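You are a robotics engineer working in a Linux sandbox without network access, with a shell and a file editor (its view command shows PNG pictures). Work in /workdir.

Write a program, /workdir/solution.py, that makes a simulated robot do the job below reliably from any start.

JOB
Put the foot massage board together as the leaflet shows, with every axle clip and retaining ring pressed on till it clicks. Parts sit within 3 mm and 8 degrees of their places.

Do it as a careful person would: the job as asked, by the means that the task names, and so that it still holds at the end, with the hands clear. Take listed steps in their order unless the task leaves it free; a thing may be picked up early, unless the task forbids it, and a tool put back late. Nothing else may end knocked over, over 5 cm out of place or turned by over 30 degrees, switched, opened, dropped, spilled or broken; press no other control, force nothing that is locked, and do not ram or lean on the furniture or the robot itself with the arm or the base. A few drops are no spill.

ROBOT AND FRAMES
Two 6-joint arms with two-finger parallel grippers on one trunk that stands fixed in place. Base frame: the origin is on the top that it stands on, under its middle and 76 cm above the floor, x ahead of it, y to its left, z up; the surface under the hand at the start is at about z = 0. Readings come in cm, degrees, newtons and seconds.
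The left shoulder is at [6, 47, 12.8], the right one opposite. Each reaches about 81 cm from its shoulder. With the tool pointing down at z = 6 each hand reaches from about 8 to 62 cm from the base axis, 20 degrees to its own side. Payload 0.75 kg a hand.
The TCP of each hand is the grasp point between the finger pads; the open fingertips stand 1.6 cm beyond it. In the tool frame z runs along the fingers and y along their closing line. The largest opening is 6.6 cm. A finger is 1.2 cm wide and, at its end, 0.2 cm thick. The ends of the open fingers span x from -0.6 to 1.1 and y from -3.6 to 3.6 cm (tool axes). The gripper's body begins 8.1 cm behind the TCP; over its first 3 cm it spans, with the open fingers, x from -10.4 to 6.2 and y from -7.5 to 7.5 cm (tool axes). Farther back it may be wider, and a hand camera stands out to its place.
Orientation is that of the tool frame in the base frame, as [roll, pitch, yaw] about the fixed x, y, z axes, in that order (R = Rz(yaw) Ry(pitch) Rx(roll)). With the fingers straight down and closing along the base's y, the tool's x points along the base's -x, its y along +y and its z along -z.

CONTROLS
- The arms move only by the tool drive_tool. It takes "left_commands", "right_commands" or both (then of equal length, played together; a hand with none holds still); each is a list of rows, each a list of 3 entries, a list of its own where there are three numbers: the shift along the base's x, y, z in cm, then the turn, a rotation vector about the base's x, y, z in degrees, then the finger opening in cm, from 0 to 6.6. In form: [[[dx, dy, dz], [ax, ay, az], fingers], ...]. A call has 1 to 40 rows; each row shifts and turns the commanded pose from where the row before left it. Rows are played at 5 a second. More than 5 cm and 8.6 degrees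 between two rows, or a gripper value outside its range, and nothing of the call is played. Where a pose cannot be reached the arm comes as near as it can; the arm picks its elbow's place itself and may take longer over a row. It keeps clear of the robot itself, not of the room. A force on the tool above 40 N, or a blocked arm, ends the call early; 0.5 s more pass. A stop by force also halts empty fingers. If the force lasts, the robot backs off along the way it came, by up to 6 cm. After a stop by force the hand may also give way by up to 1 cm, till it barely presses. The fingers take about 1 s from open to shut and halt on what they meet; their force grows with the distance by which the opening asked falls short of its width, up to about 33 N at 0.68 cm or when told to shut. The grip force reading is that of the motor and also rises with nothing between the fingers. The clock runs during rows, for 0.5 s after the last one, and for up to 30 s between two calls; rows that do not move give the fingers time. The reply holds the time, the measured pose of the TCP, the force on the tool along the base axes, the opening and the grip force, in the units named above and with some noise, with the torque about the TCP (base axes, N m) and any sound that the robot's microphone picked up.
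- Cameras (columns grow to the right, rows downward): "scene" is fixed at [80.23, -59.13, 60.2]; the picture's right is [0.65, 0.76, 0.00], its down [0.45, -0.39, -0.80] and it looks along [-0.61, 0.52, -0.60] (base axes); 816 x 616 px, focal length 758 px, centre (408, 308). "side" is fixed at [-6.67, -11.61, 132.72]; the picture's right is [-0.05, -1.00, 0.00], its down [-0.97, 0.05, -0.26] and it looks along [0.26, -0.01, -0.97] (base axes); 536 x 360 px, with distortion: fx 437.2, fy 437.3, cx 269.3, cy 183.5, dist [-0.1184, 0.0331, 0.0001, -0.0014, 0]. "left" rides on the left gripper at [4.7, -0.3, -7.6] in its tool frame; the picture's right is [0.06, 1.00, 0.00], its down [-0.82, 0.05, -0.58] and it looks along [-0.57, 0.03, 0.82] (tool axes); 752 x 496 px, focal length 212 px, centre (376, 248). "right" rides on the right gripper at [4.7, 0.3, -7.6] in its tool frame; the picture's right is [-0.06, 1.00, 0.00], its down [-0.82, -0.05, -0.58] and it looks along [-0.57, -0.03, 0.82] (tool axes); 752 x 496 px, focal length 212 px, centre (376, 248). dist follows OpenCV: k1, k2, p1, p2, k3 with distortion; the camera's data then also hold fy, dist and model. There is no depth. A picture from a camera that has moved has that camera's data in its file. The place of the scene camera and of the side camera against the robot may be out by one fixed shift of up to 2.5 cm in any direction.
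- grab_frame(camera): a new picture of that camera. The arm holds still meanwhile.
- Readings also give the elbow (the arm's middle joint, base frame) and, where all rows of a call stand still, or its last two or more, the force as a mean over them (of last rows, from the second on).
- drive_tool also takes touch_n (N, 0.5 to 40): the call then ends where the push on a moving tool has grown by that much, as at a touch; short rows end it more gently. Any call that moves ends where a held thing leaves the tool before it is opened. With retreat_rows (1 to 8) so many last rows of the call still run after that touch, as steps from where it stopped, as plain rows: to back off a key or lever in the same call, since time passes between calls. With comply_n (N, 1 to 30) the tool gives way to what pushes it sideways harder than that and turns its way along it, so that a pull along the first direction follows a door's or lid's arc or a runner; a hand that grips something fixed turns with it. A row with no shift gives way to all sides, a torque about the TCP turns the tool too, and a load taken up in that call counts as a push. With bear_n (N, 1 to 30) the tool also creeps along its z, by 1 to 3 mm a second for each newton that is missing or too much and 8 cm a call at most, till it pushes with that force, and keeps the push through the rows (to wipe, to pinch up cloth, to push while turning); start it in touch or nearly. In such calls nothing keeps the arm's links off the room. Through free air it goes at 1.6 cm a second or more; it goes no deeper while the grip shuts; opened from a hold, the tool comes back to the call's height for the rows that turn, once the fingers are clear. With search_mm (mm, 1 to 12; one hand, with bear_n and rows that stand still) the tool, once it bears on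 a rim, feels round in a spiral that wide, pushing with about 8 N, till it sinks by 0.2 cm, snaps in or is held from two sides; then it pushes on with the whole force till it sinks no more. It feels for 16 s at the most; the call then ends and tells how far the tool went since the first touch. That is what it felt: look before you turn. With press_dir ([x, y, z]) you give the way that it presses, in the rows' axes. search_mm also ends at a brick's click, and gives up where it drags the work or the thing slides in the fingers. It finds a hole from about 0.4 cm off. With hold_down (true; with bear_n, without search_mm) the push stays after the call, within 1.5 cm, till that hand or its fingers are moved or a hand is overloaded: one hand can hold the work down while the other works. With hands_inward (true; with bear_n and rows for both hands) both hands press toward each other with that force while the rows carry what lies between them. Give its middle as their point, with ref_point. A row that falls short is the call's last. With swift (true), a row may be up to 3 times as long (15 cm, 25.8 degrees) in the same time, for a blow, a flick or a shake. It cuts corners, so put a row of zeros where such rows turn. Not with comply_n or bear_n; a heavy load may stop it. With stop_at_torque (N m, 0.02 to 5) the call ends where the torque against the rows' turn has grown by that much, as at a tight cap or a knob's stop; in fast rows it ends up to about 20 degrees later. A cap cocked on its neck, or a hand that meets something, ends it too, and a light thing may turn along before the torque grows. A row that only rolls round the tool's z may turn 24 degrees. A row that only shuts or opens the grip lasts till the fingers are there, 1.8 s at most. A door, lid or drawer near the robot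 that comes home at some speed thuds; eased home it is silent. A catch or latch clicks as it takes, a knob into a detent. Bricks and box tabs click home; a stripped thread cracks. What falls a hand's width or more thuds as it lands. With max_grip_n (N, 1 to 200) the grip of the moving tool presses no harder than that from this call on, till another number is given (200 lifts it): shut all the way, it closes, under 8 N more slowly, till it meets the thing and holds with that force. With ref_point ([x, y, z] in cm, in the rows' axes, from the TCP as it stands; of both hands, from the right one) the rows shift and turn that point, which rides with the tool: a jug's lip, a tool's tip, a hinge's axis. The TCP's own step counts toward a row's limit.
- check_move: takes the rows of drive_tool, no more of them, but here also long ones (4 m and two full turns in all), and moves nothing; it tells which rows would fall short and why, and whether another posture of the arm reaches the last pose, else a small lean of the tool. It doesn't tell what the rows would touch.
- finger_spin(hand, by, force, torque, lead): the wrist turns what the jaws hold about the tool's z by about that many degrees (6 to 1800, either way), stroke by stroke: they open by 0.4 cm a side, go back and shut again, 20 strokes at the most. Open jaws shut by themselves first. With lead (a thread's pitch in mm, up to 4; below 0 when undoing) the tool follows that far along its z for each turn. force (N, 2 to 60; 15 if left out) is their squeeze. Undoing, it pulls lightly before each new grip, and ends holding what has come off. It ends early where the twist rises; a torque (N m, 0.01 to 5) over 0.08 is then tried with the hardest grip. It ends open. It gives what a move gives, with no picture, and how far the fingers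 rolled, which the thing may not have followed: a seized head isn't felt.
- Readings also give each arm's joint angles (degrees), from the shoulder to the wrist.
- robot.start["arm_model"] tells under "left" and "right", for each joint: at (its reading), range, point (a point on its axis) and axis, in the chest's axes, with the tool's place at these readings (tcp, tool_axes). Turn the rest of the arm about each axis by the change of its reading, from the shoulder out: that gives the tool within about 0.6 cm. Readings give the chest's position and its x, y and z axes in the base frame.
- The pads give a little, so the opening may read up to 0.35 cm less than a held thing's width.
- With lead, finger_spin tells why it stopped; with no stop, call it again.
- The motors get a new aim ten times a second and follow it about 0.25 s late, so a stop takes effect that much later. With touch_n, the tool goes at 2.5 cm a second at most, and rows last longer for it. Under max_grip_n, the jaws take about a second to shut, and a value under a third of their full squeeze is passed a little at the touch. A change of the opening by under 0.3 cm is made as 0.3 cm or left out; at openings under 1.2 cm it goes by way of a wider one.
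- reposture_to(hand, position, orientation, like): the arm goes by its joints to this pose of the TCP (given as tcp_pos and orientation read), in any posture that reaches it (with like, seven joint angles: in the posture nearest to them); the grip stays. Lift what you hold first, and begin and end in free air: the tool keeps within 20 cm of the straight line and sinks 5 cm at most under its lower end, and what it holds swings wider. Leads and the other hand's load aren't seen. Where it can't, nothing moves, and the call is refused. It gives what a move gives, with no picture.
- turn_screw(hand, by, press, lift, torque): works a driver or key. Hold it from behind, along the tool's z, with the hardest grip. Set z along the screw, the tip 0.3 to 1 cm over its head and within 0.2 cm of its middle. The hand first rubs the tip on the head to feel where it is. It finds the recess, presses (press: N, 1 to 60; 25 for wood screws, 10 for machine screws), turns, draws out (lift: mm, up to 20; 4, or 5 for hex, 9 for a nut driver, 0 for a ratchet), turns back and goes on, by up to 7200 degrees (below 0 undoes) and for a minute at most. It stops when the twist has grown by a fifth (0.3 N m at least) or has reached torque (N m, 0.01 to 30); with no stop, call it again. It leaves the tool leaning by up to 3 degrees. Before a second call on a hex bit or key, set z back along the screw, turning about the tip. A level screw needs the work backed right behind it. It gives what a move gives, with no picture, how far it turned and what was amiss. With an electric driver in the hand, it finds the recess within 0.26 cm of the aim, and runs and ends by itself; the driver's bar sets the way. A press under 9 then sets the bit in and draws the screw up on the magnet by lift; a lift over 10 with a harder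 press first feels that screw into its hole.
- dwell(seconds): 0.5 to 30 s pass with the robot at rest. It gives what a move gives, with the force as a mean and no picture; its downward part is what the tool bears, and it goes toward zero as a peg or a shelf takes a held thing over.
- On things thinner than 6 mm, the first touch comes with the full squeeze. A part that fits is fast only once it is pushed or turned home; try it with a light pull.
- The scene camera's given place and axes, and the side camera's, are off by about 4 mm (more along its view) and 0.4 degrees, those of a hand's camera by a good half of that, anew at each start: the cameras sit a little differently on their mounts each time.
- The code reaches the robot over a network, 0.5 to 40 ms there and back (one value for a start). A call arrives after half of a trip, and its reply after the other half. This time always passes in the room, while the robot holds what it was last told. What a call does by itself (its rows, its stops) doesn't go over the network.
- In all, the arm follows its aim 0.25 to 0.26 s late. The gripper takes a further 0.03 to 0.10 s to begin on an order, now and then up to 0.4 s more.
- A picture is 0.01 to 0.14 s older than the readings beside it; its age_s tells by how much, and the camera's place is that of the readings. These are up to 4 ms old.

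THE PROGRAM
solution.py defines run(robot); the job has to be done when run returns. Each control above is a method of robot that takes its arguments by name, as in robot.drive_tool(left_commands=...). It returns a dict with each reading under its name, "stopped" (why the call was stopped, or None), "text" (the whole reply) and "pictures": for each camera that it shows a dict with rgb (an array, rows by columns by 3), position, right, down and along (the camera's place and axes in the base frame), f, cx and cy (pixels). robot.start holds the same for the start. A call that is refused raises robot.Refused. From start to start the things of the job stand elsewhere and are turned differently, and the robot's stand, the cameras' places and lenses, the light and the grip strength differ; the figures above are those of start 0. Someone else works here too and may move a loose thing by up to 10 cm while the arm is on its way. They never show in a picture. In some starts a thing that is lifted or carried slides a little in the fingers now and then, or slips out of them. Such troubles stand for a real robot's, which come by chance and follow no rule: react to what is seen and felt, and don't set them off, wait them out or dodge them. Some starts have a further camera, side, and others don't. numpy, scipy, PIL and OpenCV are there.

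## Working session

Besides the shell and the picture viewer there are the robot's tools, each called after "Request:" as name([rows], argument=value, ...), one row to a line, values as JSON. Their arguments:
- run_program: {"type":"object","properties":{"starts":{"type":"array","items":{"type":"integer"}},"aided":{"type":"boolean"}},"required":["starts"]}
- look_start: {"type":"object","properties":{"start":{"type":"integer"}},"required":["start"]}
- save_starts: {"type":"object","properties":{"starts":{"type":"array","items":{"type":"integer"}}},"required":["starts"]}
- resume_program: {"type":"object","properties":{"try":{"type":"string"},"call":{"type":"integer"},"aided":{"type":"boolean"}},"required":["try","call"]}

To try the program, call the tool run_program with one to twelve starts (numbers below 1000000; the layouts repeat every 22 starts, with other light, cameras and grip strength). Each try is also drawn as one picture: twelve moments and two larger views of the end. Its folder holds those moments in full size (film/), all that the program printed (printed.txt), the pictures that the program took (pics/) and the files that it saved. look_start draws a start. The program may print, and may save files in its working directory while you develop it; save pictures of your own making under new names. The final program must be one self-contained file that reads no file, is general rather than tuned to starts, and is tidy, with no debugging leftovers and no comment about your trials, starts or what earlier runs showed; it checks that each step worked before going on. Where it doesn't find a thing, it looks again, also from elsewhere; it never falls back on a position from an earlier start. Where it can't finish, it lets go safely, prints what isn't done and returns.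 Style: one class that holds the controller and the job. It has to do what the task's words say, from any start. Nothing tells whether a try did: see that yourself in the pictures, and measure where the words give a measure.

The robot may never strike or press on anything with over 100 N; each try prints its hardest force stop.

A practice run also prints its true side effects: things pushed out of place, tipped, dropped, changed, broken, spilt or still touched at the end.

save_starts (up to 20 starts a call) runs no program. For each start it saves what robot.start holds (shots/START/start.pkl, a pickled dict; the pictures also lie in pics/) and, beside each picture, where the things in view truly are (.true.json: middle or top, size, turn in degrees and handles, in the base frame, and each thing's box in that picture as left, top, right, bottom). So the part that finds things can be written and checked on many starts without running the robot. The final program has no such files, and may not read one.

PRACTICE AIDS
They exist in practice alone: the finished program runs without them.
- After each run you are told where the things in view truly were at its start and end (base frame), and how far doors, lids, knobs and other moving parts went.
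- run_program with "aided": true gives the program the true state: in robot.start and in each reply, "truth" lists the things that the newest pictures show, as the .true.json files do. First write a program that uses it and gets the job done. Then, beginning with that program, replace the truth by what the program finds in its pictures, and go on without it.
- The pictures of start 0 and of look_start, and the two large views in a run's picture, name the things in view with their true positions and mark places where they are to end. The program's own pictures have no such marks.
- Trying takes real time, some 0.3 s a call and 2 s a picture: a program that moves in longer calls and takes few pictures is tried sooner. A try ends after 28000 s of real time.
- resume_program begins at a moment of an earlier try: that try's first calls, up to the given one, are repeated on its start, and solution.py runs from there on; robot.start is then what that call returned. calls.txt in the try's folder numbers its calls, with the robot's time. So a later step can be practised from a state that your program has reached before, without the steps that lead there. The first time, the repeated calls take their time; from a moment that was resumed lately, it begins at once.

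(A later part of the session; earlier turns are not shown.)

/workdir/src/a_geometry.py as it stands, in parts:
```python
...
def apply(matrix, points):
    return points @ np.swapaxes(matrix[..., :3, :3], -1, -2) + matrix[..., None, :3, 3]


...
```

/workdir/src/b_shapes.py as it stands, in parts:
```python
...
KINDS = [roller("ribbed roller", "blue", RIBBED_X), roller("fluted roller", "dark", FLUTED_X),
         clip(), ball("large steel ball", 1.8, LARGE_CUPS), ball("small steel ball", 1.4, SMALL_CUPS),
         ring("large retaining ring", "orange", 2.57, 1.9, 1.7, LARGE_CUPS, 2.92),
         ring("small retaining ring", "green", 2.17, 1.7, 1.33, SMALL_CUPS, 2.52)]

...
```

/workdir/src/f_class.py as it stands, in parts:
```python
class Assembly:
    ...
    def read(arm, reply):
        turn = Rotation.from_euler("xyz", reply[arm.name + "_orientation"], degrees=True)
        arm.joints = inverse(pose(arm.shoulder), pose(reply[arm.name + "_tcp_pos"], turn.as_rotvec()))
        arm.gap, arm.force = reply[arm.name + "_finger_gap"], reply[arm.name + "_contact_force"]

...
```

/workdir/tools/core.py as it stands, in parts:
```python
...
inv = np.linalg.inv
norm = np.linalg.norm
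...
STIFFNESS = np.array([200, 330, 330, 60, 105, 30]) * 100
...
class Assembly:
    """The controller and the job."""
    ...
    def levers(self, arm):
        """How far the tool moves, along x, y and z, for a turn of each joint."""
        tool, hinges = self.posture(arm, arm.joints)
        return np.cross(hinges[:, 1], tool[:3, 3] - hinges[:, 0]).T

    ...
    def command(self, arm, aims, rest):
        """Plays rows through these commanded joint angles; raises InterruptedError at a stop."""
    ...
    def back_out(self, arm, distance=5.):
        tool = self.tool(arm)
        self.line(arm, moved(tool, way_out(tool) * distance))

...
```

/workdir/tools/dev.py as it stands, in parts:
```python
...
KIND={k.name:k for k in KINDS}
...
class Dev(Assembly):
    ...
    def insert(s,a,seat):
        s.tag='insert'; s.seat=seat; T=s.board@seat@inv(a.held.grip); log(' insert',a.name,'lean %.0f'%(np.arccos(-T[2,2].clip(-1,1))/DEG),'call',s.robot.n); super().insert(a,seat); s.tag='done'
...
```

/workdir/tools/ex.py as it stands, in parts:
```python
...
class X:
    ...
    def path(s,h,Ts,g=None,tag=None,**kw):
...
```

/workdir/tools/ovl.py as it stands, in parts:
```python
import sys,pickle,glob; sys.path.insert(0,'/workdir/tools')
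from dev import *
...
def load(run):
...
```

View /workdir/start0/pics/000_scene.png

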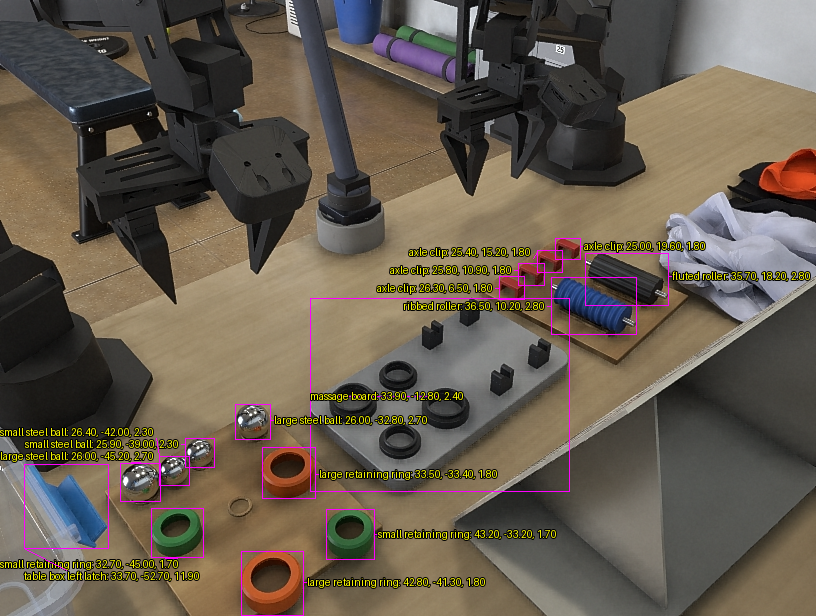

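```bash
cd /workdir && cat > /tmp/z.py <<'E'
import sys; sys.path.insert(0,'/workdir/tools')
from dev import *
import pickle,glob,collections,re
for f in sorted(glob.glob('/workdir/runs/02[3-8]*/dev.pkl')):
    D=pickle.load(open(f,'rb')); v=D['views'][-1]; T=v['truth'] or []
    L=open(f.replace('dev.pkl','log.txt')).read()
    if '## small retaining ring 1' not in L: continue
    seg=L[L.index('## small retaining ring 0'):L.index('## small retaining ring 1')]
    out=[]
    for t in T:
        if t['name']=='small retaining ring' and 3<t['centre'][2]<4:
            b=min((b for b in T if b['name']=='small steel ball'),key=lambda b:norm(np.subtract(b['centre'],t['centre'])),default=None)
            out.append((t['centre'][2],t['foot_top_z'],b and np.subtract(b['centre'],t['centre']).round(1).tolist(), b and b['foot_top_z']))
    print(f.split('/')[-2],out,re.findall(r'insert \w+ lean \d+',seg)[-1:],[x[:70] for x in re.findall(r'press \[.*',seg)][-1:])
E
python3 /tmp/z.py
```

```text
023_start10 [(3.5, [2.6, 4.3], [0.0, 0.0, -0.1], [1.9, 4.9])] ['insert right lean 0'] ['press [10 18 17 -7] moved [ 0.02  0.02 -0.04] F [ 5.3 12.8 17.3]']
023_start11 [(3.5, [2.6, 4.3], [0.0, 0.0, -0.1], [2.0, 4.8])] ['insert right lean 1'] ['press [14 14 18 19 18  1] moved [-0.07 -0.11 -0.42] F [ 1.9  2.8 17.7]']
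023_start12 [(3.5, [2.6, 4.3], [0.0, 0.0, -0.1], [2.0, 4.8])] ['insert right lean 2'] ['press [20 21  3] moved [-0.02 -0.08 -0.09] F [ 1.5  1.8 21.1]']
023_start20 [(3.5, [2.6, 4.3], [-0.1, 0.0, -0.1], [1.8, 5.0])] ['insert right lean 1'] ['press [20  5] moved [-0.03 -0.02 -0.08] F [-1.5  0.5 20.1]']
023_start21 [(3.5, [2.6, 4.3], [0.0, 0.0, -0.1], [2.0, 4.8])] ['insert right lean 0'] ['press [18 17 20  2] moved [ 0.   -0.06 -0.1 ] F [ 0.8  8.1 19.6]']
023_start4 [(3.5, [2.6, 4.3], [0.0, 0.0, -0.1], [1.8, 5.0])] ['insert right lean 0'] ['press [4] moved [-0.06 -0.06 -0.1 ] F [0.  1.3 3.7]']
023_start6 [(3.5, [2.6, 4.3], [-0.1, 0.0, -0.1], [1.9, 4.9])] ['insert right lean 2'] ['press [14 21  3] moved [-0.02 -0.03 -0.1 ] F [ 2.3  4.2 21.2]']
024_start110 [(3.5, [2.6, 4.3], [0.0, 0.0, -0.1], [1.1, 5.7])] ['insert right lean 1'] ['press [14  3] moved [-0.   -0.05 -0.1 ] F [ 1.9  0.7 13.9]']
024_start112 [(3.5, [2.6, 4.3], [0.0, 0.0, -0.1], [1.7, 5.1])] ['insert right lean 2'] ['press [18 19  4] moved [-0.03 -0.07 -0.1 ] F [ 4.8  2.7 19. ]']
024_start115 [(3.5, [2.6, 4.3], [0.0, 0.0, -0.1], [1.9, 4.9])] ['insert right lean 1'] ['press [18 18  0] moved [-0.04 -0.04 -0.08] F [ 1.4  1.9 17.7]']
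024_start119 [(3.4, [2.6, 4.3], [0.0, 0.0, 0.0], [1.8, 5.0]), (3.6, [2.7, 4.4], [0.1, 0.0, -0.2], [1.8, 5.0])] ['insert right lean 1'] ['press [18 18 18 28  1] moved [-0.02 -0.01 -0.14] F [-0.8 -0.2 28.3]']
024_start123 [(3.5, [2.6, 4.3], [0.0, 0.0, -0.1], [1.2, 5.6])] ['insert right lean 1'] ['press [20 17 23  6] moved [-0.05 -0.03 -0.1 ] F [ 2.1  3.6 22.8]']
024_start125 [(3.5, [2.6, 4.3], [-0.1, -0.1, -0.1], [1.9, 4.9])] ['insert right lean 1'] ['press [17 21 20 24  7] moved [-0.05 -0.05 -0.11] F [ 3.   4.5 24.5]']
024_start126 [(3.5, [2.6, 4.3], [0.0, -0.1, -0.1], [2.0, 4.8])] ['insert right lean 1'] ['press [13 -1] moved [-0.03 -0.03 -0.1 ] F [-2.  -1.9 13.1]']
024_start127 [(3.4, [2.6, 4.3], [0.0, 0.0, 0.0], [1.9, 4.9])] ['insert right lean 9'] ['press [16  9] moved [-0.01 -0.11 -0.07] F [ 1.9  2.  16.4]']
024_start128 [(3.5, [2.6, 4.3], [0.0, -0.1, -0.1], [2.0, 4.8])] ['insert right lean 0'] ['press [15 22 19 25  9] moved [-0.01 -0.03 -0.13] F [ 0.8  5.4 24.8]']
024_start3 [(3.5, [2.6, 4.3], [0.0, 0.0, -0.1], [1.9, 4.9])] ['insert right lean 9'] ['press [11 12 15  2] moved [-0.01 -0.03 -0.1 ] F [ 6.3 10.6 14.7]']
025_start130 [(3.5, [2.6, 4.3], [0.0, 0.0, -0.1], [1.9, 4.9])] ['insert right lean 0'] ['press [19  5] moved [-0.02 -0.05 -0.09] F [ 1.4  5.9 18.6]']
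025_start131 [(3.5, [2.6, 4.3], [0.0, 0.0, -0.1], [1.7, 5.1])] ['insert right lean 0'] ['press [15 16  2] moved [-0.04 -0.08 -0.15] F [ 0.8  4.7 15.5]']
025_start133 [(3.5, [2.6, 4.3], [0.0, 0.0, -0.1], [1.8, 5.0])] ['insert right lean 10'] ['press [18 14 21 22 -1] moved [ 0.01 -0.07 -0.13] F [ 3.7  5.  21.7]']
025_start139 [(3.5, [2.6, 4.3], [0.1, 0.0, -0.1], [2.0, 4.8]), (3.6, [2.7, 4.4], [0.1, 0.0, -0.2], [2.0, 4.8])] ['insert right lean 0'] ['press [9] moved [-0.    0.   -0.01] F [-1.7 -1.8  9.2]']
025_start144 [(3.5, [2.6, 4.3], [0.0, 0.0, -0.1], [1.9, 4.9])] ['insert right lean 0'] ['press [13  3] moved [-0.03 -0.07 -0.08] F [ 2.   0.4 13. ]']
026_start221 [(3.5, [2.6, 4.3], [0.0, 0.0, -0.1], [1.8, 5.0])] ['insert right lean 1'] ['press [17 19  1] moved [-0.02 -0.03 -0.08] F [ 2.1  6.1 18.6]']
026_start224 [(3.5, [2.6, 4.3], [0.0, 0.0, -0.1], [1.8, 5.0])] ['insert right lean 1'] ['press [22 21 24  5] moved [-0.03 -0.01 -0.12] F [-3.  -1.5 24.5]']
026_start226 [(3.5, [2.6, 4.3], [-0.1, 0.0, -0.1], [1.9, 4.9])] ['insert right lean 1'] ['press [18  7] moved [-0.02 -0.04 -0.11] F [-1.1 -0.2 18.4]']
026_start227 [(3.5, [2.6, 4.3], [0.0, 0.0, -0.1], [1.6, 5.2])] ['insert right lean 1'] ['press [-1] moved [-0.01  0.   -0.  ] F [ 0.2 -0.4 -0.6]']
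026_start228 [(3.5, [2.6, 4.3], [0.0, 0.1, -0.1], [1.9, 4.9])] ['insert right lean 1'] ['press [17 19 19 22  6] moved [-0.02 -0.04 -0.11] F [ 4.6  8.9 22.1]']
026_start230 [(3.5, [2.6, 4.3], [0.0, 0.0, -0.1], [2.0, 4.8])] ['insert right lean 0'] ['press [ 9 10  8] moved [-0.01  0.03 -0.09] F [-4.9 -8.7  9.8]']
026_start231 [(3.5, [2.6, 4.3], [0.0, 0.0, -0.1], [1.9, 4.9])] ['insert right lean 1'] ['press [3] moved [ 0.   -0.01  0.01] F [-0.2  0.2  3. ]']
026_start232 [(3.5, [2.6, 4.3], [0.1, 0.0, -0.1], [2.0, 4.8])] ['insert right lean 1'] ['press [5] moved [0.01 0.   0.  ] F [ 1.  -1.2  4.7]']
026_start234 [(3.5, [2.6, 4.3], [0.0, 0.0, -0.1], [1.8, 5.0])] ['insert right lean 1'] ['press [20 18 24  0] moved [-0.05 -0.06 -0.09] F [ 1.8  7.2 23.7]']
026_start239 [(3.5, [2.6, 4.3], [0.0, -0.1, -0.1], [1.9, 4.9])] ['insert right lean 11'] ['press [14 18  2] moved [-0.02 -0.03 -0.09] F [ 3.1  8.  18.3]']
026_start240 [(3.5, [2.6, 4.3], [0.0, 0.0, -0.1], [1.8, 5.0])] ['insert right lean 1'] ['press [20  7] moved [-0.06 -0.02 -0.11] F [ 0.2 -1.6 20.5]']
026_start241 [(3.5, [2.6, 4.3], [0.0, -0.1, -0.1], [2.0, 4.8])] ['insert right lean 1'] ['press [18 19 21 20  0] moved [-0.03 -0.02 -0.15] F [ 3.2  5.8 19.9]']
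028_start1001 [(3.5, [2.6, 4.3], [0.0, 0.0, -0.1], [2.0, 4.8])] ['insert right lean 1'] ['press [2] moved [ 0.   -0.    0.01] F [0.1 1.  2.3]']
028_start1006 [(3.5, [2.6, 4.3], [0.0, 0.0, -0.1], [1.9, 4.9])] ['insert right lean 1'] ['press [14 -3] moved [-0.04 -0.03 -0.08] F [-2.1 -1.  13.7]']
028_start1007 [(3.5, [2.6, 4.3], [0.1, 0.0, -0.1], [2.0, 4.9])] ['insert right lean 0'] ['press [20  9] moved [-0.01 -0.06 -0.11] F [ 3.2  7.4 20.1]']
```

```bash
cd /workdir && for r in 024_start119 025_start139; do echo == $r; sed -n '/## small retaining ring 1/,$p' runs/$r/log.txt | grep -v "   ck" | cut -c1-190; done; for d in runs/02[3-8]*; do [ -f $d/log.txt ] && echo -n "$(basename $d):$(grep -c 'heard: snap' $d/log.txt) "; done; echo; grep -h "heard" runs/02[0-8]*/log.txt | sed 's/.*heard/heard/' | cut -c1-60 | sort | uniq -c
```

```text
== 024_start119
## small retaining ring 1 t=1169
 pick right [ 32.37 -44.87   1.72] cost 0.41 lean 12 w4.3 call 827
  lower left 0.04 side [1.  1.1 1.2 0.7 0.8 0.5] push [ 6  5  5  5  5 11]
  v182 held 0.90 n219 h-0.59 [ 0.06 -0.01 -0.33] [-0.3   1.47  0.19] far 0.90 gap 4.16 
 insert right lean 9 call 840
  v183 held 0.68 n140 h-0.39 [-0.03 -0.    0.06] [ 0.33 -0.35  0.68] far 0.65 gap 4.16 TRUE [-0.   -0.07  3.63] yaw 62 tilt 0 ERR green [ 0.09  0.06 -0.16]
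  v184 held 0.68 n139 h-0.26 [ 0.02  0.   -0.01] [ 0.   -0.71  0.89] far 0.65 gap 4.16 TRUE [0.05 0.12 1.73] yaw 63 tilt 1 ERR green [ 0.11 -0.07 -0.05]
  lower left 0.58 side [0.7] push [14]
  press [12 12 16 20 25 22 28  7] moved [ 0.06 -0.01 -0.36] F [ 2.4  4.7 28.2]
  v185 seated False 0.70 n114 h1.09 [ 0.19  0.17 -0.53] [-2.19  0.32 -0.98] TRUE [0.02 0.03 0.23] yaw 82 tilt 0
 !! SETBACK the small retaining ring does not sit in its seat call 859
stock 1 missing 0 call 899 sightings 163 epochs 2
    0.47 small retaining ring [ 20.19 -21.82   3.41] up [0.17 0.01 0.99]
 pick right [ 20.19 -21.82   3.41] cost 2.12 lean 6 w4.3 call 899
  lower left 0.47 side [0.5 1.2 0.6 0.4 0.1 0.1] push [ 5  5  5  6 10 25]
  v205 held 0.32 n55 h0.17 [ 0.34 -0.06 -0.51] [-0.03  7.78  0.21] far 0.54 gap 4.26 
 insert right lean 9 call 912
  v206 board True 0.69 n179  epochs 3 dmisfit 2.1 [  28.25  -16.19 -164.05]
  v206 held 0.86 n178 h-0.30 [0.02 0.05 0.05] [ 0.76 -3.36 -1.02] far 0.87 gap 4.19 TRUE [-1.21 -0.66  4.53] yaw -64 tilt 4 ERR green [ 0.03 -0.04 -0.02]
  v207 held 0.73 n158 h-0.16 [ 0.05 -0.   -0.03] [-0.1  -1.2   0.68] far 0.72 gap 4.19 TRUE [0.02 0.03 1.63] yaw -64 tilt 1 ERR green [-0.05  0.02 -0.05]
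  lower left 0.40 side [0.4 0.7] push [10 20]
  press [16 13 17 19 22 22 25 26 27 24 28  7] moved [-0.01 -0.05 -0.41] F [ 0.5  4.8 28.3]
  v208 seated True 0.55 n102 h0.48 [-0.22 -0.01 -0.18] [-0.25 -3.55 -0.06] TRUE [0.02 0.03 0.23] yaw -63 tilt 0
 press_home call 935
  lower left 0.17 side [1.5 0.2 0.4 0.5] push [ 5  5 11 20]
   [call 945] heard: snap
  press [20  6] moved [-0.03 -0.04 -0.11] F [ 1.4  0.1 20.3]
END calls 949 mounted 14 cpu 78
== 025_start139
## small retaining ring 1 t=1292
 pick right [ 28.26 -45.55   1.6 ] cost 0.35 lean 9 w4.3 call 885
  lower left 0.11 side [0.7 0.5 0.2 0.3 1.1 1.4 1.3] push [ 6  7  6  7  7 13 15]
  v205 held 0.90 n223 h-0.28 [ 0.09 -0.01 -0.27] [-0.01  0.3  -0.09] far 0.92 gap 4.17 
 insert right lean 10 call 900
  v206 held 0.89 n195 h-0.16 [ 0.09 -0.01 -0.27] [0.09 0.43 0.02] far 0.87 gap 4.17 TRUE [0.17 0.06 3.23] yaw -58 tilt 1 ERR green [-0.   -0.03 -0.12]
  v207 held 0.81 n169 h-0.06 [ 0.07 -0.01 -0.24] [0.17 0.26 0.07] far 0.82 gap 4.17 TRUE [0.08 0.06 1.73] yaw -58 tilt 0 ERR green [ 0.01 -0.03 -0.09]
  lower left 0.12 side [0.3 0.1 0.2 0.4] push [ 3 11 13 15]
  press [18 19 22 20 27 27 26 35  3] moved [-0.01 -0.   -0.14] F [ 4.9  8.9 35. ]
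  v208 seated True 0.65 n113 h0.09 [ 0.01  0.14 -0.  ] [-2.36  0.34 -0.68] TRUE [-0.02  0.06  0.23] yaw -56 tilt 0
 press_home call 923
  lower left 0.29 side [0.3 0.7 0.8 0.8] push [ 6  6 12 18]
   [call 933] heard: snap
  press [21 21  9] moved [-0.03 -0.06 -0.09] F [ 4.5  4.3 20.7]
END calls 937 mounted 14 cpu 74
023_start10:8 023_start11:8 023_start12:8 023_start20:8 023_start21:8 023_start3:5 023_start4:8 023_start6:8 024_start110:8 024_start112:8 024_start115:8 024_start119:8 024_start123:8 024_start125:8 024_start126:8 024_start127:8 024_start128:8 024_start3:8 025_start130:8 025_start131:8 025_start133:8 025_start135:4 025_start139:8 025_start140:4 025_start143:3 025_start144:8 026_start221:8 026_start224:8 026_start226:8 026_start227:8 026_start228:8 026_start230:8 026_start231:8 026_start232:8 026_start234:8 026_start239:8 026_start240:8 026_start241:8 028_start1001:8 028_start1006:8 028_start1007:8 
    344 heard: snap
      1 heard: snap | stopped in row 2 (left hand): the force on the
      5 heard: thud
```

```bash
cd /workdir && cat > solution.py <<'E'
def run(robot):
    def show(r):
        print(r["text"][:900])
    def truth():
        r=robot.grab_frame(camera="right")
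        for t in r["truth"]:
            if "small" in t["name"] or "board" in t["name"]: print("  ",t["name"],t["centre"],t["tilt"],t["foot_top_z"])
    show(robot.start); truth()
E
```

```text
(no output)
```

Request:
resume_program(try="027_start1007", call=555, aided=true)

```text
start 1007: the program ran to its end; ended at 799 s after 1 calls; force stops 0; side effects: fm base is still touched; fm ring3 is still touched; picture: runs/029_start1007/film.png
truly, at the start (base frame, cm): massage board middle [27.5, -9.0, 2.4], turned 159.0 degrees; ribbed roller middle [35.9, 12.6, 2.8], turned -91.0 degrees; fluted roller middle [36.0, 20.6, 2.8], turned -91.0 degrees; large steel ball middle [26.0, -27.8, 2.7], turned -90.0 degrees; large steel ball middle [26.0, -40.2, 2.7], turned -90.0 degrees; small steel ball middle [26.0, -34.0, 2.3], turned -90.0 degrees; small steel ball middle [33.5, -34.0, 2.3], turned -90.0 degrees; axle clip middle [25.5, 23.2, 1.8], turned -1.0 degrees; axle clip middle [26.0, 18.0, 1.6], turned 115.0 degrees; axle clip middle [25.4, 14.4, 1.8], turned -1.0 degrees; axle clip middle [25.3, 10.0, 1.8], turned -1.0 degrees; large retaining ring middle [33.5, -28.4, 1.8], turned -90.0 degrees; large retaining ring middle [40.5, -39.6, 1.8], turned -90.0 degrees; small retaining ring middle [41.5, -31.5, 1.7], turned 51.0 degrees; small retaining ring middle [32.7, -40.0, 1.7], turned -90.0 degrees; tee shirt middle [53.6, 41.0, 2.2], its own corners (two of the hem, then the upper outer ends) [[79.1, 29.6, 0.3], [79.1, 45.8, 0.9], [44.6, 50.5, 3.5], [43.5, 30.3, 4.6]], the middle of its top edge [31.5, 41.4, 0.8], 34% lying open
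truly, at the end (base frame, cm): massage board middle [31.8, -10.1, 2.4], turned 159.0 degrees; ribbed roller middle [41.0, -13.8, 4.1], turned 159.0 degrees; fluted roller middle [35.1, -11.3, 4.1], turned 159.0 degrees; large steel ball middle [27.1, -12.2, 3.8], turned -78.0 degrees; large steel ball middle [23.6, -2.9, 3.8], turned -96.0 degrees; small steel ball middle [29.7, -5.3, 3.4], turned -67.0 degrees; small steel ball middle [21.0, -9.9, 3.4], turned -51.0 degrees; axle clip middle [33.1, -16.4, 4.4], turned -20.0 degrees; axle clip middle [37.0, -6.3, 4.4], turned -21.0 degrees; axle clip middle [43.1, -8.7, 4.4], turned -22.0 degrees; axle clip middle [39.1, -18.8, 4.4], turned -21.0 degrees; large retaining ring middle [23.6, -2.9, 3.9], turned -109.0 degrees; large retaining ring middle [27.1, -12.2, 3.9], turned -91.0 degrees; small retaining ring middle [29.8, -5.3, 3.5], turned 102.0 degrees; small retaining ring middle [20.9, -9.8, 3.5], turned -76.0 degrees; ball board middle [33.5, -34.0, 0.6], turned -90.0 degrees
truly, parts that move: table box left latch turns from 0 (shut) to 150 (open) degrees: 148 at the start, 148 to 148 on the way, 148 at the end
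time: 799.0
left_tcp_pos: [27.62, 47.1, 28.07]
left_orientation: [177.3, 1.7, 178.0]
left_contact_force: [0.2, 0.1, -0.2]
left_ft_torque: [-0.04, -0.02, 0.03]
left_finger_gap: 6.59
left_grip_force: 0.1
left_joint angles: [2.2, -27.2, 0.0, 106.1, -2.7, 99.4, -0.3]
left_elbow: [-2.4, 47.3, 42.2]
right_tcp_pos: [21.41, -10.32, 4.6]
right_orientation: [177.5, -11.3, -112.0]
right_contact_force: [-1.6, -0.8, 20.2]
right_ft_torque: [0.03, -0.25, 0.02]
right_finger_gap: 4.14
right_grip_force: 32.5
right_joint angles: [66.1, 22.9, 0.0, 94.9, 2.2, 73.6, -2.5]
right_elbow: [12.9, -31.31, 38.1]
right joints allow a turn about the tool's z of: [170.0, -170.0]
chest position: [0.01, 0.0, 12.81]
chest axes: [[1.0, 0.0, 0.0001], [0.0, 1.0, -0.0001], [-0.0001, 0.0001, 1.0]]
heard: snap
   massage board [31.8, -10.1, 2.4] 0 [0.0, 4.7]
   small steel ball [29.7, -5.3, 3.4] 7 [1.8, 5.0]
   small steel ball [21.0, -9.9, 3.4] 2 [2.0, 4.8]
   small retaining ring [29.8, -5.3, 3.5] 0 [2.6, 4.3]
   small retaining ring [20.9, -9.8, 3.5] 0 [2.7, 4.3]
   ball board [33.5, -34.0, 0.6] 0 [0.0, 1.2]
```

```bash
cd /workdir && cat > solution.py <<'E'
def run(robot):
    def show(r):
        print(r["right_tcp_pos"], r["right_contact_force"], r["right_finger_gap"], [l for l in r["text"].split("\n") if "heard" in l or "stopped" in l])
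    def truth():
        r=robot.grab_frame(camera="right")
        for t in r["truth"]:
            if ("small ret" in t["name"] and t["centre"][0]<25) or "massage" in t["name"]: print("  ",t["name"],t["centre"],t["tilt"],t["foot_top_z"])
    show(robot.start); truth()
    show(robot.drive_tool(right_commands=[[[0,0,0],[0,0,0],0]]*6)); truth()
    for i in range(12):
        show(robot.drive_tool(right_commands=[[[0,0,.25],[0,0,0],0],[[0,0,0],[0,0,0],0]])); truth()
E
```

```text
(no output)
```

Request:
resume_program(try="027_start1007", call=557, aided=true)

```text
start 1007: the program ran to its end; ended at 815 s after 27 calls; force stops 0; side effects: fm ring3 is still touched; picture: runs/030_start1007/film.png
truly, at the start (base frame, cm): massage board middle [27.5, -9.0, 2.4], turned 159.0 degrees; ribbed roller middle [35.9, 12.6, 2.8], turned -91.0 degrees; fluted roller middle [36.0, 20.6, 2.8], turned -91.0 degrees; large steel ball middle [26.0, -27.8, 2.7], turned -90.0 degrees; large steel ball middle [26.0, -40.2, 2.7], turned -90.0 degrees; small steel ball middle [26.0, -34.0, 2.3], turned -90.0 degrees; small steel ball middle [33.5, -34.0, 2.3], turned -90.0 degrees; axle clip middle [25.5, 23.2, 1.8], turned -1.0 degrees; axle clip middle [26.0, 18.0, 1.6], turned 115.0 degrees; axle clip middle [25.4, 14.4, 1.8], turned -1.0 degrees; axle clip middle [25.3, 10.0, 1.8], turned -1.0 degrees; large retaining ring middle [33.5, -28.4, 1.8], turned -90.0 degrees; large retaining ring middle [40.5, -39.6, 1.8], turned -90.0 degrees; small retaining ring middle [41.5, -31.5, 1.7], turned 51.0 degrees; small retaining ring middle [32.7, -40.0, 1.7], turned -90.0 degrees; tee shirt middle [53.6, 41.0, 2.2], its own corners (two of the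 hem, then the upper outer ends) [[79.1, 29.6, 0.3], [79.1, 45.8, 0.9], [44.6, 50.5, 3.5], [43.5, 30.3, 4.6]], the middle of its top edge [31.5, 41.4, 0.8], 34% lying open
truly, at the end (base frame, cm): massage board middle [31.8, -10.1, 2.4], turned 159.0 degrees; ribbed roller middle [41.0, -13.8, 4.1], turned 159.0 degrees; fluted roller middle [35.1, -11.3, 4.1], turned 159.0 degrees; large steel ball middle [27.1, -12.2, 3.8], turned -78.0 degrees; large steel ball middle [23.6, -2.9, 3.8], turned -96.0 degrees; small steel ball middle [29.7, -5.3, 3.4], turned -67.0 degrees; small steel ball middle [21.0, -9.9, 3.4], turned -51.0 degrees; axle clip middle [33.1, -16.4, 4.4], turned -20.0 degrees; axle clip middle [37.0, -6.3, 4.4], turned -21.0 degrees; axle clip middle [43.1, -8.7, 4.4], turned -22.0 degrees; axle clip middle [39.1, -18.8, 4.4], turned -21.0 degrees; large retaining ring middle [23.6, -2.9, 3.9], turned -109.0 degrees; large retaining ring middle [27.1, -12.2, 3.9], turned -91.0 degrees; small retaining ring middle [29.8, -5.3, 3.5], turned 102.0 degrees; small retaining ring middle [20.9, -10.1, 5.3], turned -75.0 degrees; ball board middle [33.5, -34.0, 0.6], turned -90.0 degrees
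[21.43, -10.34, 4.65] [1.2, 3.0, 1.0] 5.03 ['heard: pop']
   massage board [31.8, -10.1, 2.4] 0 [0.0, 4.7]
   small retaining ring [21.0, -9.8, 3.6] 0 [2.7, 4.4]
[21.38, -10.38, 4.66] [-0.7, -1.4, -0.2] 4.11 []
   massage board [31.8, -10.1, 2.4] 0 [0.0, 4.7]
   small retaining ring [21.0, -9.8, 3.6] 0 [2.7, 4.4]
[21.35, -10.45, 4.69] [-2.2, -3.6, -2.2] 4.11 []
   massage board [31.8, -10.1, 2.4] 0 [0.0, 4.7]
   small retaining ring [20.9, -9.8, 3.6] 0 [2.7, 4.5]
[21.33, -10.46, 4.73] [-2.5, -3.8, -4.3] 4.11 []
   massage board [31.8, -10.1, 2.4] 0 [0.0, 4.7]
   small retaining ring [20.9, -9.8, 3.6] 0 [2.8, 4.5]
[21.32, -10.44, 4.87] [-1.6, -3.7, -5.1] 4.11 []
   massage board [31.8, -10.1, 2.4] 0 [0.0, 4.7]
   small retaining ring [20.9, -9.9, 3.8] 1 [2.9, 4.7]
[21.35, -10.46, 5.0] [-2.4, -2.7, -6.0] 4.11 []
   massage board [31.8, -10.1, 2.4] 0 [0.0, 4.7]
   small retaining ring [20.9, -9.9, 3.9] 1 [3.1, 4.8]
[21.32, -10.49, 5.14] [-1.3, -1.8, -5.5] 4.11 []
   massage board [31.8, -10.1, 2.4] 0 [0.0, 4.7]
   small retaining ring [20.9, -9.9, 4.1] 1 [3.2, 4.9]
[21.27, -10.63, 5.22] [-1.9, -2.6, -6.5] 4.11 []
   massage board [31.8, -10.1, 2.4] 0 [0.0, 4.7]
   small retaining ring [20.9, -10.1, 4.1] 1 [3.2, 5.0]
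[21.25, -10.68, 5.32] [-1.1, -2.6, -7.0] 4.11 []
   massage board [31.8, -10.1, 2.4] 0 [0.0, 4.7]
   small retaining ring [20.9, -10.1, 4.2] 2 [3.3, 5.2]
[21.27, -10.63, 5.48] [-1.4, -3.1, -7.7] 4.11 []
   massage board [31.8, -10.1, 2.4] 0 [0.0, 4.7]
   small retaining ring [20.9, -10.1, 4.4] 2 [3.5, 5.3]
[21.24, -10.69, 5.61] [-1.1, -1.9, -7.1] 4.11 []
   massage board [31.8, -10.1, 2.4] 0 [0.0, 4.7]
   small retaining ring [20.9, -10.1, 4.5] 2 [3.6, 5.5]
[21.27, -10.64, 5.9] [-2.0, -0.6, -8.2] 4.11 []
   massage board [31.8, -10.1, 2.4] 0 [0.0, 4.7]
   small retaining ring [20.9, -10.1, 4.8] 2 [3.9, 5.8]
[21.26, -10.66, 6.18] [-0.8, -1.8, -7.5] 4.11 []
   massage board [31.8, -10.1, 2.4] 0 [0.0, 4.7]
   small retaining ring [20.9, -10.1, 5.1] 2 [4.1, 6.0]
[21.28, -10.68, 6.4] [-1.2, -1.8, -8.2] 4.11 []
   massage board [31.8, -10.1, 2.4] 0 [0.0, 4.7]
   small retaining ring [20.9, -10.1, 5.3] 2 [4.4, 6.3]
```

```bash
cd /workdir
cat > solution.py <<'E'
def run(robot):
    def show(r):
        print(r["right_tcp_pos"], r["right_orientation"], r["right_contact_force"], r["right_ft_torque"], r["right_finger_gap"], r["right_grip_force"], [l for l in r["text"].split("\n") if "heard" in l or "stopped" in l])
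    def truth():
        r=robot.grab_frame(camera="right")
        for t in r["truth"]:
            if ("small ret" in t["name"] and t["centre"][0]<25): print("  ",t["name"],t["centre"],t["tilt"],t["foot_top_z"], 'heard' in r['text'])
    show(robot.start); truth()
    show(robot.drive_tool(right_commands=[[[0,0,0],[0,0,0],0]]*6)); truth()
    for g in (3.7,4.05,4.4,5.0):
        show(robot.drive_tool(right_commands=[[[0,0,0],[0,0,0],g]]*3)); truth()
E
```

```text
(no output)
```

Request:
resume_program(try="027_start1007", call=556, aided=true)

```text
start 1007: the program ran to its end; ended at 807 s after 11 calls; force stops 0; side effects: none; picture: runs/031_start1007/film.png
truly, at the start (base frame, cm): massage board middle [27.5, -9.0, 2.4], turned 159.0 degrees; ribbed roller middle [35.9, 12.6, 2.8], turned -91.0 degrees; fluted roller middle [36.0, 20.6, 2.8], turned -91.0 degrees; large steel ball middle [26.0, -27.8, 2.7], turned -90.0 degrees; large steel ball middle [26.0, -40.2, 2.7], turned -90.0 degrees; small steel ball middle [26.0, -34.0, 2.3], turned -90.0 degrees; small steel ball middle [33.5, -34.0, 2.3], turned -90.0 degrees; axle clip middle [25.5, 23.2, 1.8], turned -1.0 degrees; axle clip middle [26.0, 18.0, 1.6], turned 115.0 degrees; axle clip middle [25.4, 14.4, 1.8], turned -1.0 degrees; axle clip middle [25.3, 10.0, 1.8], turned -1.0 degrees; large retaining ring middle [33.5, -28.4, 1.8], turned -90.0 degrees; large retaining ring middle [40.5, -39.6, 1.8], turned -90.0 degrees; small retaining ring middle [41.5, -31.5, 1.7], turned 51.0 degrees; small retaining ring middle [32.7, -40.0, 1.7], turned -90.0 degrees; tee shirt middle [53.6, 41.0, 2.2], its own corners (two of the hem, then the upper outer ends) [[79.1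, 29.6, 0.3], [79.1, 45.8, 0.9], [44.6, 50.5, 3.5], [43.5, 30.3, 4.6]], the middle of its top edge [31.5, 41.4, 0.8], 34% lying open
truly, at the end (base frame, cm): massage board middle [31.8, -10.1, 2.4], turned 159.0 degrees; ribbed roller middle [41.0, -13.8, 4.1], turned 159.0 degrees; fluted roller middle [35.1, -11.3, 4.1], turned 159.0 degrees; large steel ball middle [27.1, -12.2, 3.8], turned -78.0 degrees; large steel ball middle [23.6, -2.9, 3.8], turned -96.0 degrees; small steel ball middle [29.7, -5.3, 3.4], turned -67.0 degrees; small steel ball middle [21.0, -9.9, 3.4], turned -51.0 degrees; axle clip middle [33.1, -16.4, 4.4], turned -20.0 degrees; axle clip middle [37.0, -6.3, 4.4], turned -21.0 degrees; axle clip middle [43.1, -8.7, 4.4], turned -22.0 degrees; axle clip middle [39.1, -18.8, 4.4], turned -21.0 degrees; large retaining ring middle [23.6, -2.9, 3.9], turned -109.0 degrees; large retaining ring middle [27.1, -12.2, 3.9], turned -91.0 degrees; small retaining ring middle [29.8, -5.3, 3.5], turned 102.0 degrees; small retaining ring middle [20.9, -9.8, 3.6], turned -75.0 degrees; ball board middle [33.5, -34.0, 0.6], turned -90.0 degrees
[21.39, -10.31, 4.6] [177.5, -11.2, -112.0] [0.9, 2.5, -0.2] [0.1, 0.05, -0.03] 4.14 32.3 []
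   small retaining ring [20.9, -9.8, 3.5] 0 [2.7, 4.3] False
[21.41, -10.33, 4.66] [177.5, -11.2, -112.0] [0.8, 1.8, 0.5] [0.02, 0.02, -0.02] 4.11 32.3 ['heard: pop']
   small retaining ring [20.9, -9.8, 3.6] 0 [2.7, 4.4] False
[21.4, -10.33, 4.66] [177.6, -11.2, -111.9] [0.9, 2.8, 0.0] [0.01, 0.09, -0.02] 4.14 20.8 []
   small retaining ring [20.9, -9.8, 3.6] 0 [2.7, 4.4] False
[21.4, -10.33, 4.66] [177.6, -11.2, -111.9] [0.9, 2.8, 1.0] [0.08, 0.07, -0.04] 4.18 7.5 []
   small retaining ring [20.9, -9.8, 3.6] 0 [2.7, 4.4] False
[21.37, -10.38, 4.67] [177.6, -11.4, -111.9] [0.1, 2.1, 1.0] [-0.35, 0.05, 0.03] 4.4 0.0 []
   small retaining ring [20.9, -9.8, 3.6] 0 [2.7, 4.4] False
[21.43, -10.4, 4.64] [177.6, -11.3, -111.9] [1.5, 4.9, 1.6] [-0.29, 0.08, -0.02] 5.0 0.1 []
   small retaining ring [20.9, -9.8, 3.6] 0 [2.7, 4.4] False
```

```bash
cd /workdir && cat > solution.py <<'E'
import sys; sys.path.insert(0,'/workdir/tools')
from core import *
def run(robot):
    def show(r):
        print(r["right_tcp_pos"], r["right_orientation"], r["right_contact_force"], r["right_ft_torque"], r["right_finger_gap"], r["right_grip_force"], [l for l in r["text"].split("\n") if "heard" in l or "stopped" in l])
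    def truth():
        r=robot.grab_frame(camera="right")
        for t in r["truth"]:
            if ("small ret" in t["name"] and t["centre"][0]<25): print("  ",t["name"],t["centre"],t["tilt"],t["foot_top_z"], 'heard' in r['text'])
    show(robot.start)
    s=Assembly.__new__(Assembly); s.robot=robot; s.clicked=False
    arm=Record(name='right',shoulder=np.array([6,-47,12.8]),errors=np.zeros(14),lag=np.zeros(6),opening=0.)
    s.read(arm,robot.start)
    call=s.call
    def spy(c,**k):
        r=call(c,**k); show(r); return r
    s.call=spy
    s.command(arm,[arm.joints-6*s.levers(arm)[2]/STIFFNESS],1); truth()
    s.command(arm,[],10); truth()
    arm.opening=5.0; s.command(arm,[],4); truth()
    s.back_out(arm); truth()
E
```

```text
(no output)
```

Request:
resume_program(try="027_start1007", call=556, aided=true)

```text
start 1007: the program ran to its end; ended at 807 s after 8 calls; force stops 0; side effects: none; picture: runs/032_start1007/film.png
truly, at the start (base frame, cm): massage board middle [27.5, -9.0, 2.4], turned 159.0 degrees; ribbed roller middle [35.9, 12.6, 2.8], turned -91.0 degrees; fluted roller middle [36.0, 20.6, 2.8], turned -91.0 degrees; large steel ball middle [26.0, -27.8, 2.7], turned -90.0 degrees; large steel ball middle [26.0, -40.2, 2.7], turned -90.0 degrees; small steel ball middle [26.0, -34.0, 2.3], turned -90.0 degrees; small steel ball middle [33.5, -34.0, 2.3], turned -90.0 degrees; axle clip middle [25.5, 23.2, 1.8], turned -1.0 degrees; axle clip middle [26.0, 18.0, 1.6], turned 115.0 degrees; axle clip middle [25.4, 14.4, 1.8], turned -1.0 degrees; axle clip middle [25.3, 10.0, 1.8], turned -1.0 degrees; large retaining ring middle [33.5, -28.4, 1.8], turned -90.0 degrees; large retaining ring middle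 [40.5, -39.6, 1.8], turned -90.0 degrees; small retaining ring middle [41.5, -31.5, 1.7], turned 51.0 degrees; small retaining ring middle [32.7, -40.0, 1.7], turned -90.0 degrees; tee shirt middle [53.6, 41.0, 2.2], its own corners (two of the hem, then the upper outer ends) [[79.1, 29.6, 0.3], [79.1, 45.8, 0.9], [44.6, 50.5, 3.5], [43.5, 30.3, 4.6]], the middle of its top edge [31.5, 41.4, 0.8], 34% lying open
truly, at the end (base frame, cm): massage board middle [31.8, -10.1, 2.4], turned 159.0 degrees; ribbed roller middle [41.0, -13.8, 4.1], turned 159.0 degrees; fluted roller middle [35.1, -11.3, 4.1], turned 159.0 degrees; large steel ball middle [27.1, -12.2, 3.8], turned -78.0 degrees; large steel ball middle [23.6, -2.9, 3.8], turned -96.0 degrees; small steel ball middle [29.7, -5.3, 3.4], turned -67.0 degrees; small steel ball middle [21.0, -9.9, 3.4], turned -51.0 degrees; axle clip middle [33.1, -16.4, 4.4], turned -20.0 degrees; axle clip middle [37.0, -6.3, 4.4], turned -21.0 degrees; axle clip middle [43.1, -8.7, 4.4], turned -22.0 degrees; axle clip middle [39.1, -18.8, 4.4], turned -21.0 degrees; large retaining ring middle [23.6, -2.9, 3.9], turned -109.0 degrees; large retaining ring middle [27.1, -12.2, 3.9], turned -91.0 degrees; small retaining ring middle [29.8, -5.3, 3.5], turned 102.0 degrees; small retaining ring middle [20.9, -9.8, 3.6], turned -74.0 degrees; ball board middle [33.5, -34.0, 0.6], turned -90.0 degrees
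[21.39, -10.31, 4.6] [177.5, -11.2, -112.0] [0.9, 2.5, -0.2] [0.1, 0.05, -0.03] 4.14 32.3 []
[21.41, -10.32, 4.67] [177.5, -11.2, -112.0] [2.1, 6.5, 5.7] [-0.32, 0.05, 0.03] 4.11 32.3 ['heard: pop']
   small retaining ring [20.9, -9.8, 3.6] 0 [2.7, 4.4] False
[21.4, -10.33, 4.66] [177.5, -11.2, -112.0] [2.2, 6.1, 5.9] [-0.32, -0.02, 0.02] 4.11 32.1 []
   small retaining ring [20.9, -9.8, 3.6] 0 [2.7, 4.4] False
[21.45, -10.37, 4.64] [177.7, -11.2, -112.0] [-0.4, -1.0, 2.2] [0.24, -0.03, 0.0] 5.03 0.0 []
   small retaining ring [20.9, -9.8, 3.6] 0 [2.7, 4.4] False
[21.6, -10.51, 9.36] [177.4, -12.1, -111.8] [-0.7, -0.7, -7.3] [0.28, -0.15, -0.01] 5.03 0.0 []
   small retaining ring [20.9, -9.8, 3.6] 0 [2.7, 4.4] False
```

```bash
cd /workdir && cat > /tmp/r1.py <<'E'
import sys; sys.path.insert(0,'/workdir/tools')
from dev import *
import pickle,glob,collections,re
R=[]
for f in sorted(glob.glob('/workdir/runs/02[4-8]*/dev.pkl')):
    D=pickle.load(open(f,'rb')); L=open(f.replace('dev.pkl','log.txt')).read()
    for seg in L.split('## ')[1:]:
        if 'retaining' not in seg[:25]: continue
        kind=KIND[' '.join(seg.split()[:3])]
        m=re.search(r'insert \w+ lean (\d+).*?\n.*?v(\d+) held.*?v(\d+) held.*?lower left (\S+).*?press \[(.*?)\] moved \[(.*?)\]',seg,re.S)
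        if not m: continue
        g=D['views'][int(m[3])]['held'][1]
        tips=apply(inv(g),np.array([[x,y,1.55] for x in(-.21,.775) for y in(2.1,-2.1)]))[:,2].min()+(.95 if 'large' in kind.name else .85)
        p=[int(x) for x in m[5].split()]
        R.append((kind.name[:5],round(tips,2),int(m[1]),float(m[4]),max(p),len(p),float(m[6].split()[2]),'home' if 'press_home' in seg else '','SET' if 'SETBACK' in seg else '',f.split('/')[-2]))
for k in('large','small'):
    A=sorted(r for r in R if r[0]==k); t=np.array([r[1] for r in A]); print(k,len(A),'tip above ring bottom',np.percentile(t,[0,10,50,90,100]))
    for r in A[:14]+[r for r in A[14:] if r[7] or r[4]>26]+A[-4:]: print('  ',*r)
E
python3 /tmp/r1.py
```

```text
large 60 tip above ring bottom [0.02 0.11 0.19 0.32 0.84]
   large 0.02 1 0.16 22 2 -0.09   026_start224
   large 0.04 1 0.18 16 2 -0.11   024_start115
   large 0.05 1 0.37 32 10 -0.4 home  026_start228
   large 0.08 9 0.07 20 3 -0.09   026_start224
   large 0.09 1 0.17 21 2 -0.06  SET 025_start139
   large 0.1 1 0.16 18 3 -0.09  SET 024_start123
   large 0.11 1 0.21 21 4 -0.13   026_start228
   large 0.11 9 0.07 17 4 -0.08   026_start231
   large 0.11 17 0.02 30 9 -0.05 home  025_start144
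   large 0.12 1 0.17 24 4 -0.16   024_start119
   large 0.12 20 0.05 28 7 -0.01 home  026_start234
   large 0.13 0 0.08 18 5 -0.13  SET 025_start139
   large 0.13 0 0.24 31 6 -0.05 home SET 025_start144
   large 0.14 10 0.12 32 7 -0.08 home SET 026_start232
   large 0.35 30 0.19 22 4 -0.14   026_start241
   large 0.37 21 0.14 21 3 -0.07   026_start240
   large 0.38 1 0.08 -1 1 0.01   026_start239
   large 0.84 31 0.11 22 6 -0.14   024_start3
small 60 tip above ring bottom [0.01 0.06 0.2  0.31 0.35]
   small 0.01 1 0.08 5 1 0.0   026_start232
   small 0.03 1 0.11 22 5 -0.11   026_start228
   small 0.03 9 0.12 22 4 -0.09   024_start115
   small 0.04 0 0.15 13 2 -0.08   025_start144
   small 0.04 2 0.1 19 3 -0.1   024_start112
   small 0.06 1 0.19 28 5 -0.14   024_start119
   small 0.06 51 0.05 14 6 -0.14  SET 025_start133
   small 0.08 0 0.18 20 2 -0.11   028_start1007
   small 0.08 9 0.1 20 3 -0.13   026_start230
   small 0.09 1 0.11 18 3 -0.08   024_start115
   small 0.11 1 0.15 24 4 -0.12   026_start224
   small 0.12 20 0.09 19 2 -0.13   026_start228
   small 0.13 1 0.67 -1 1 -0.0  SET 026_start227
   small 0.13 9 0.58 28 8 -0.36 home SET 024_start119
   small 0.17 10 0.12 35 9 -0.14 home  025_start139
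   small 0.32 1 0.2 13 2 -0.1   024_start126
   small 0.32 9 0.14 16 2 -0.07   024_start127
   small 0.32 10 0.2 21 5 -0.1   024_start123
   small 0.35 1 0.23 24 4 -0.09   026_start234
```

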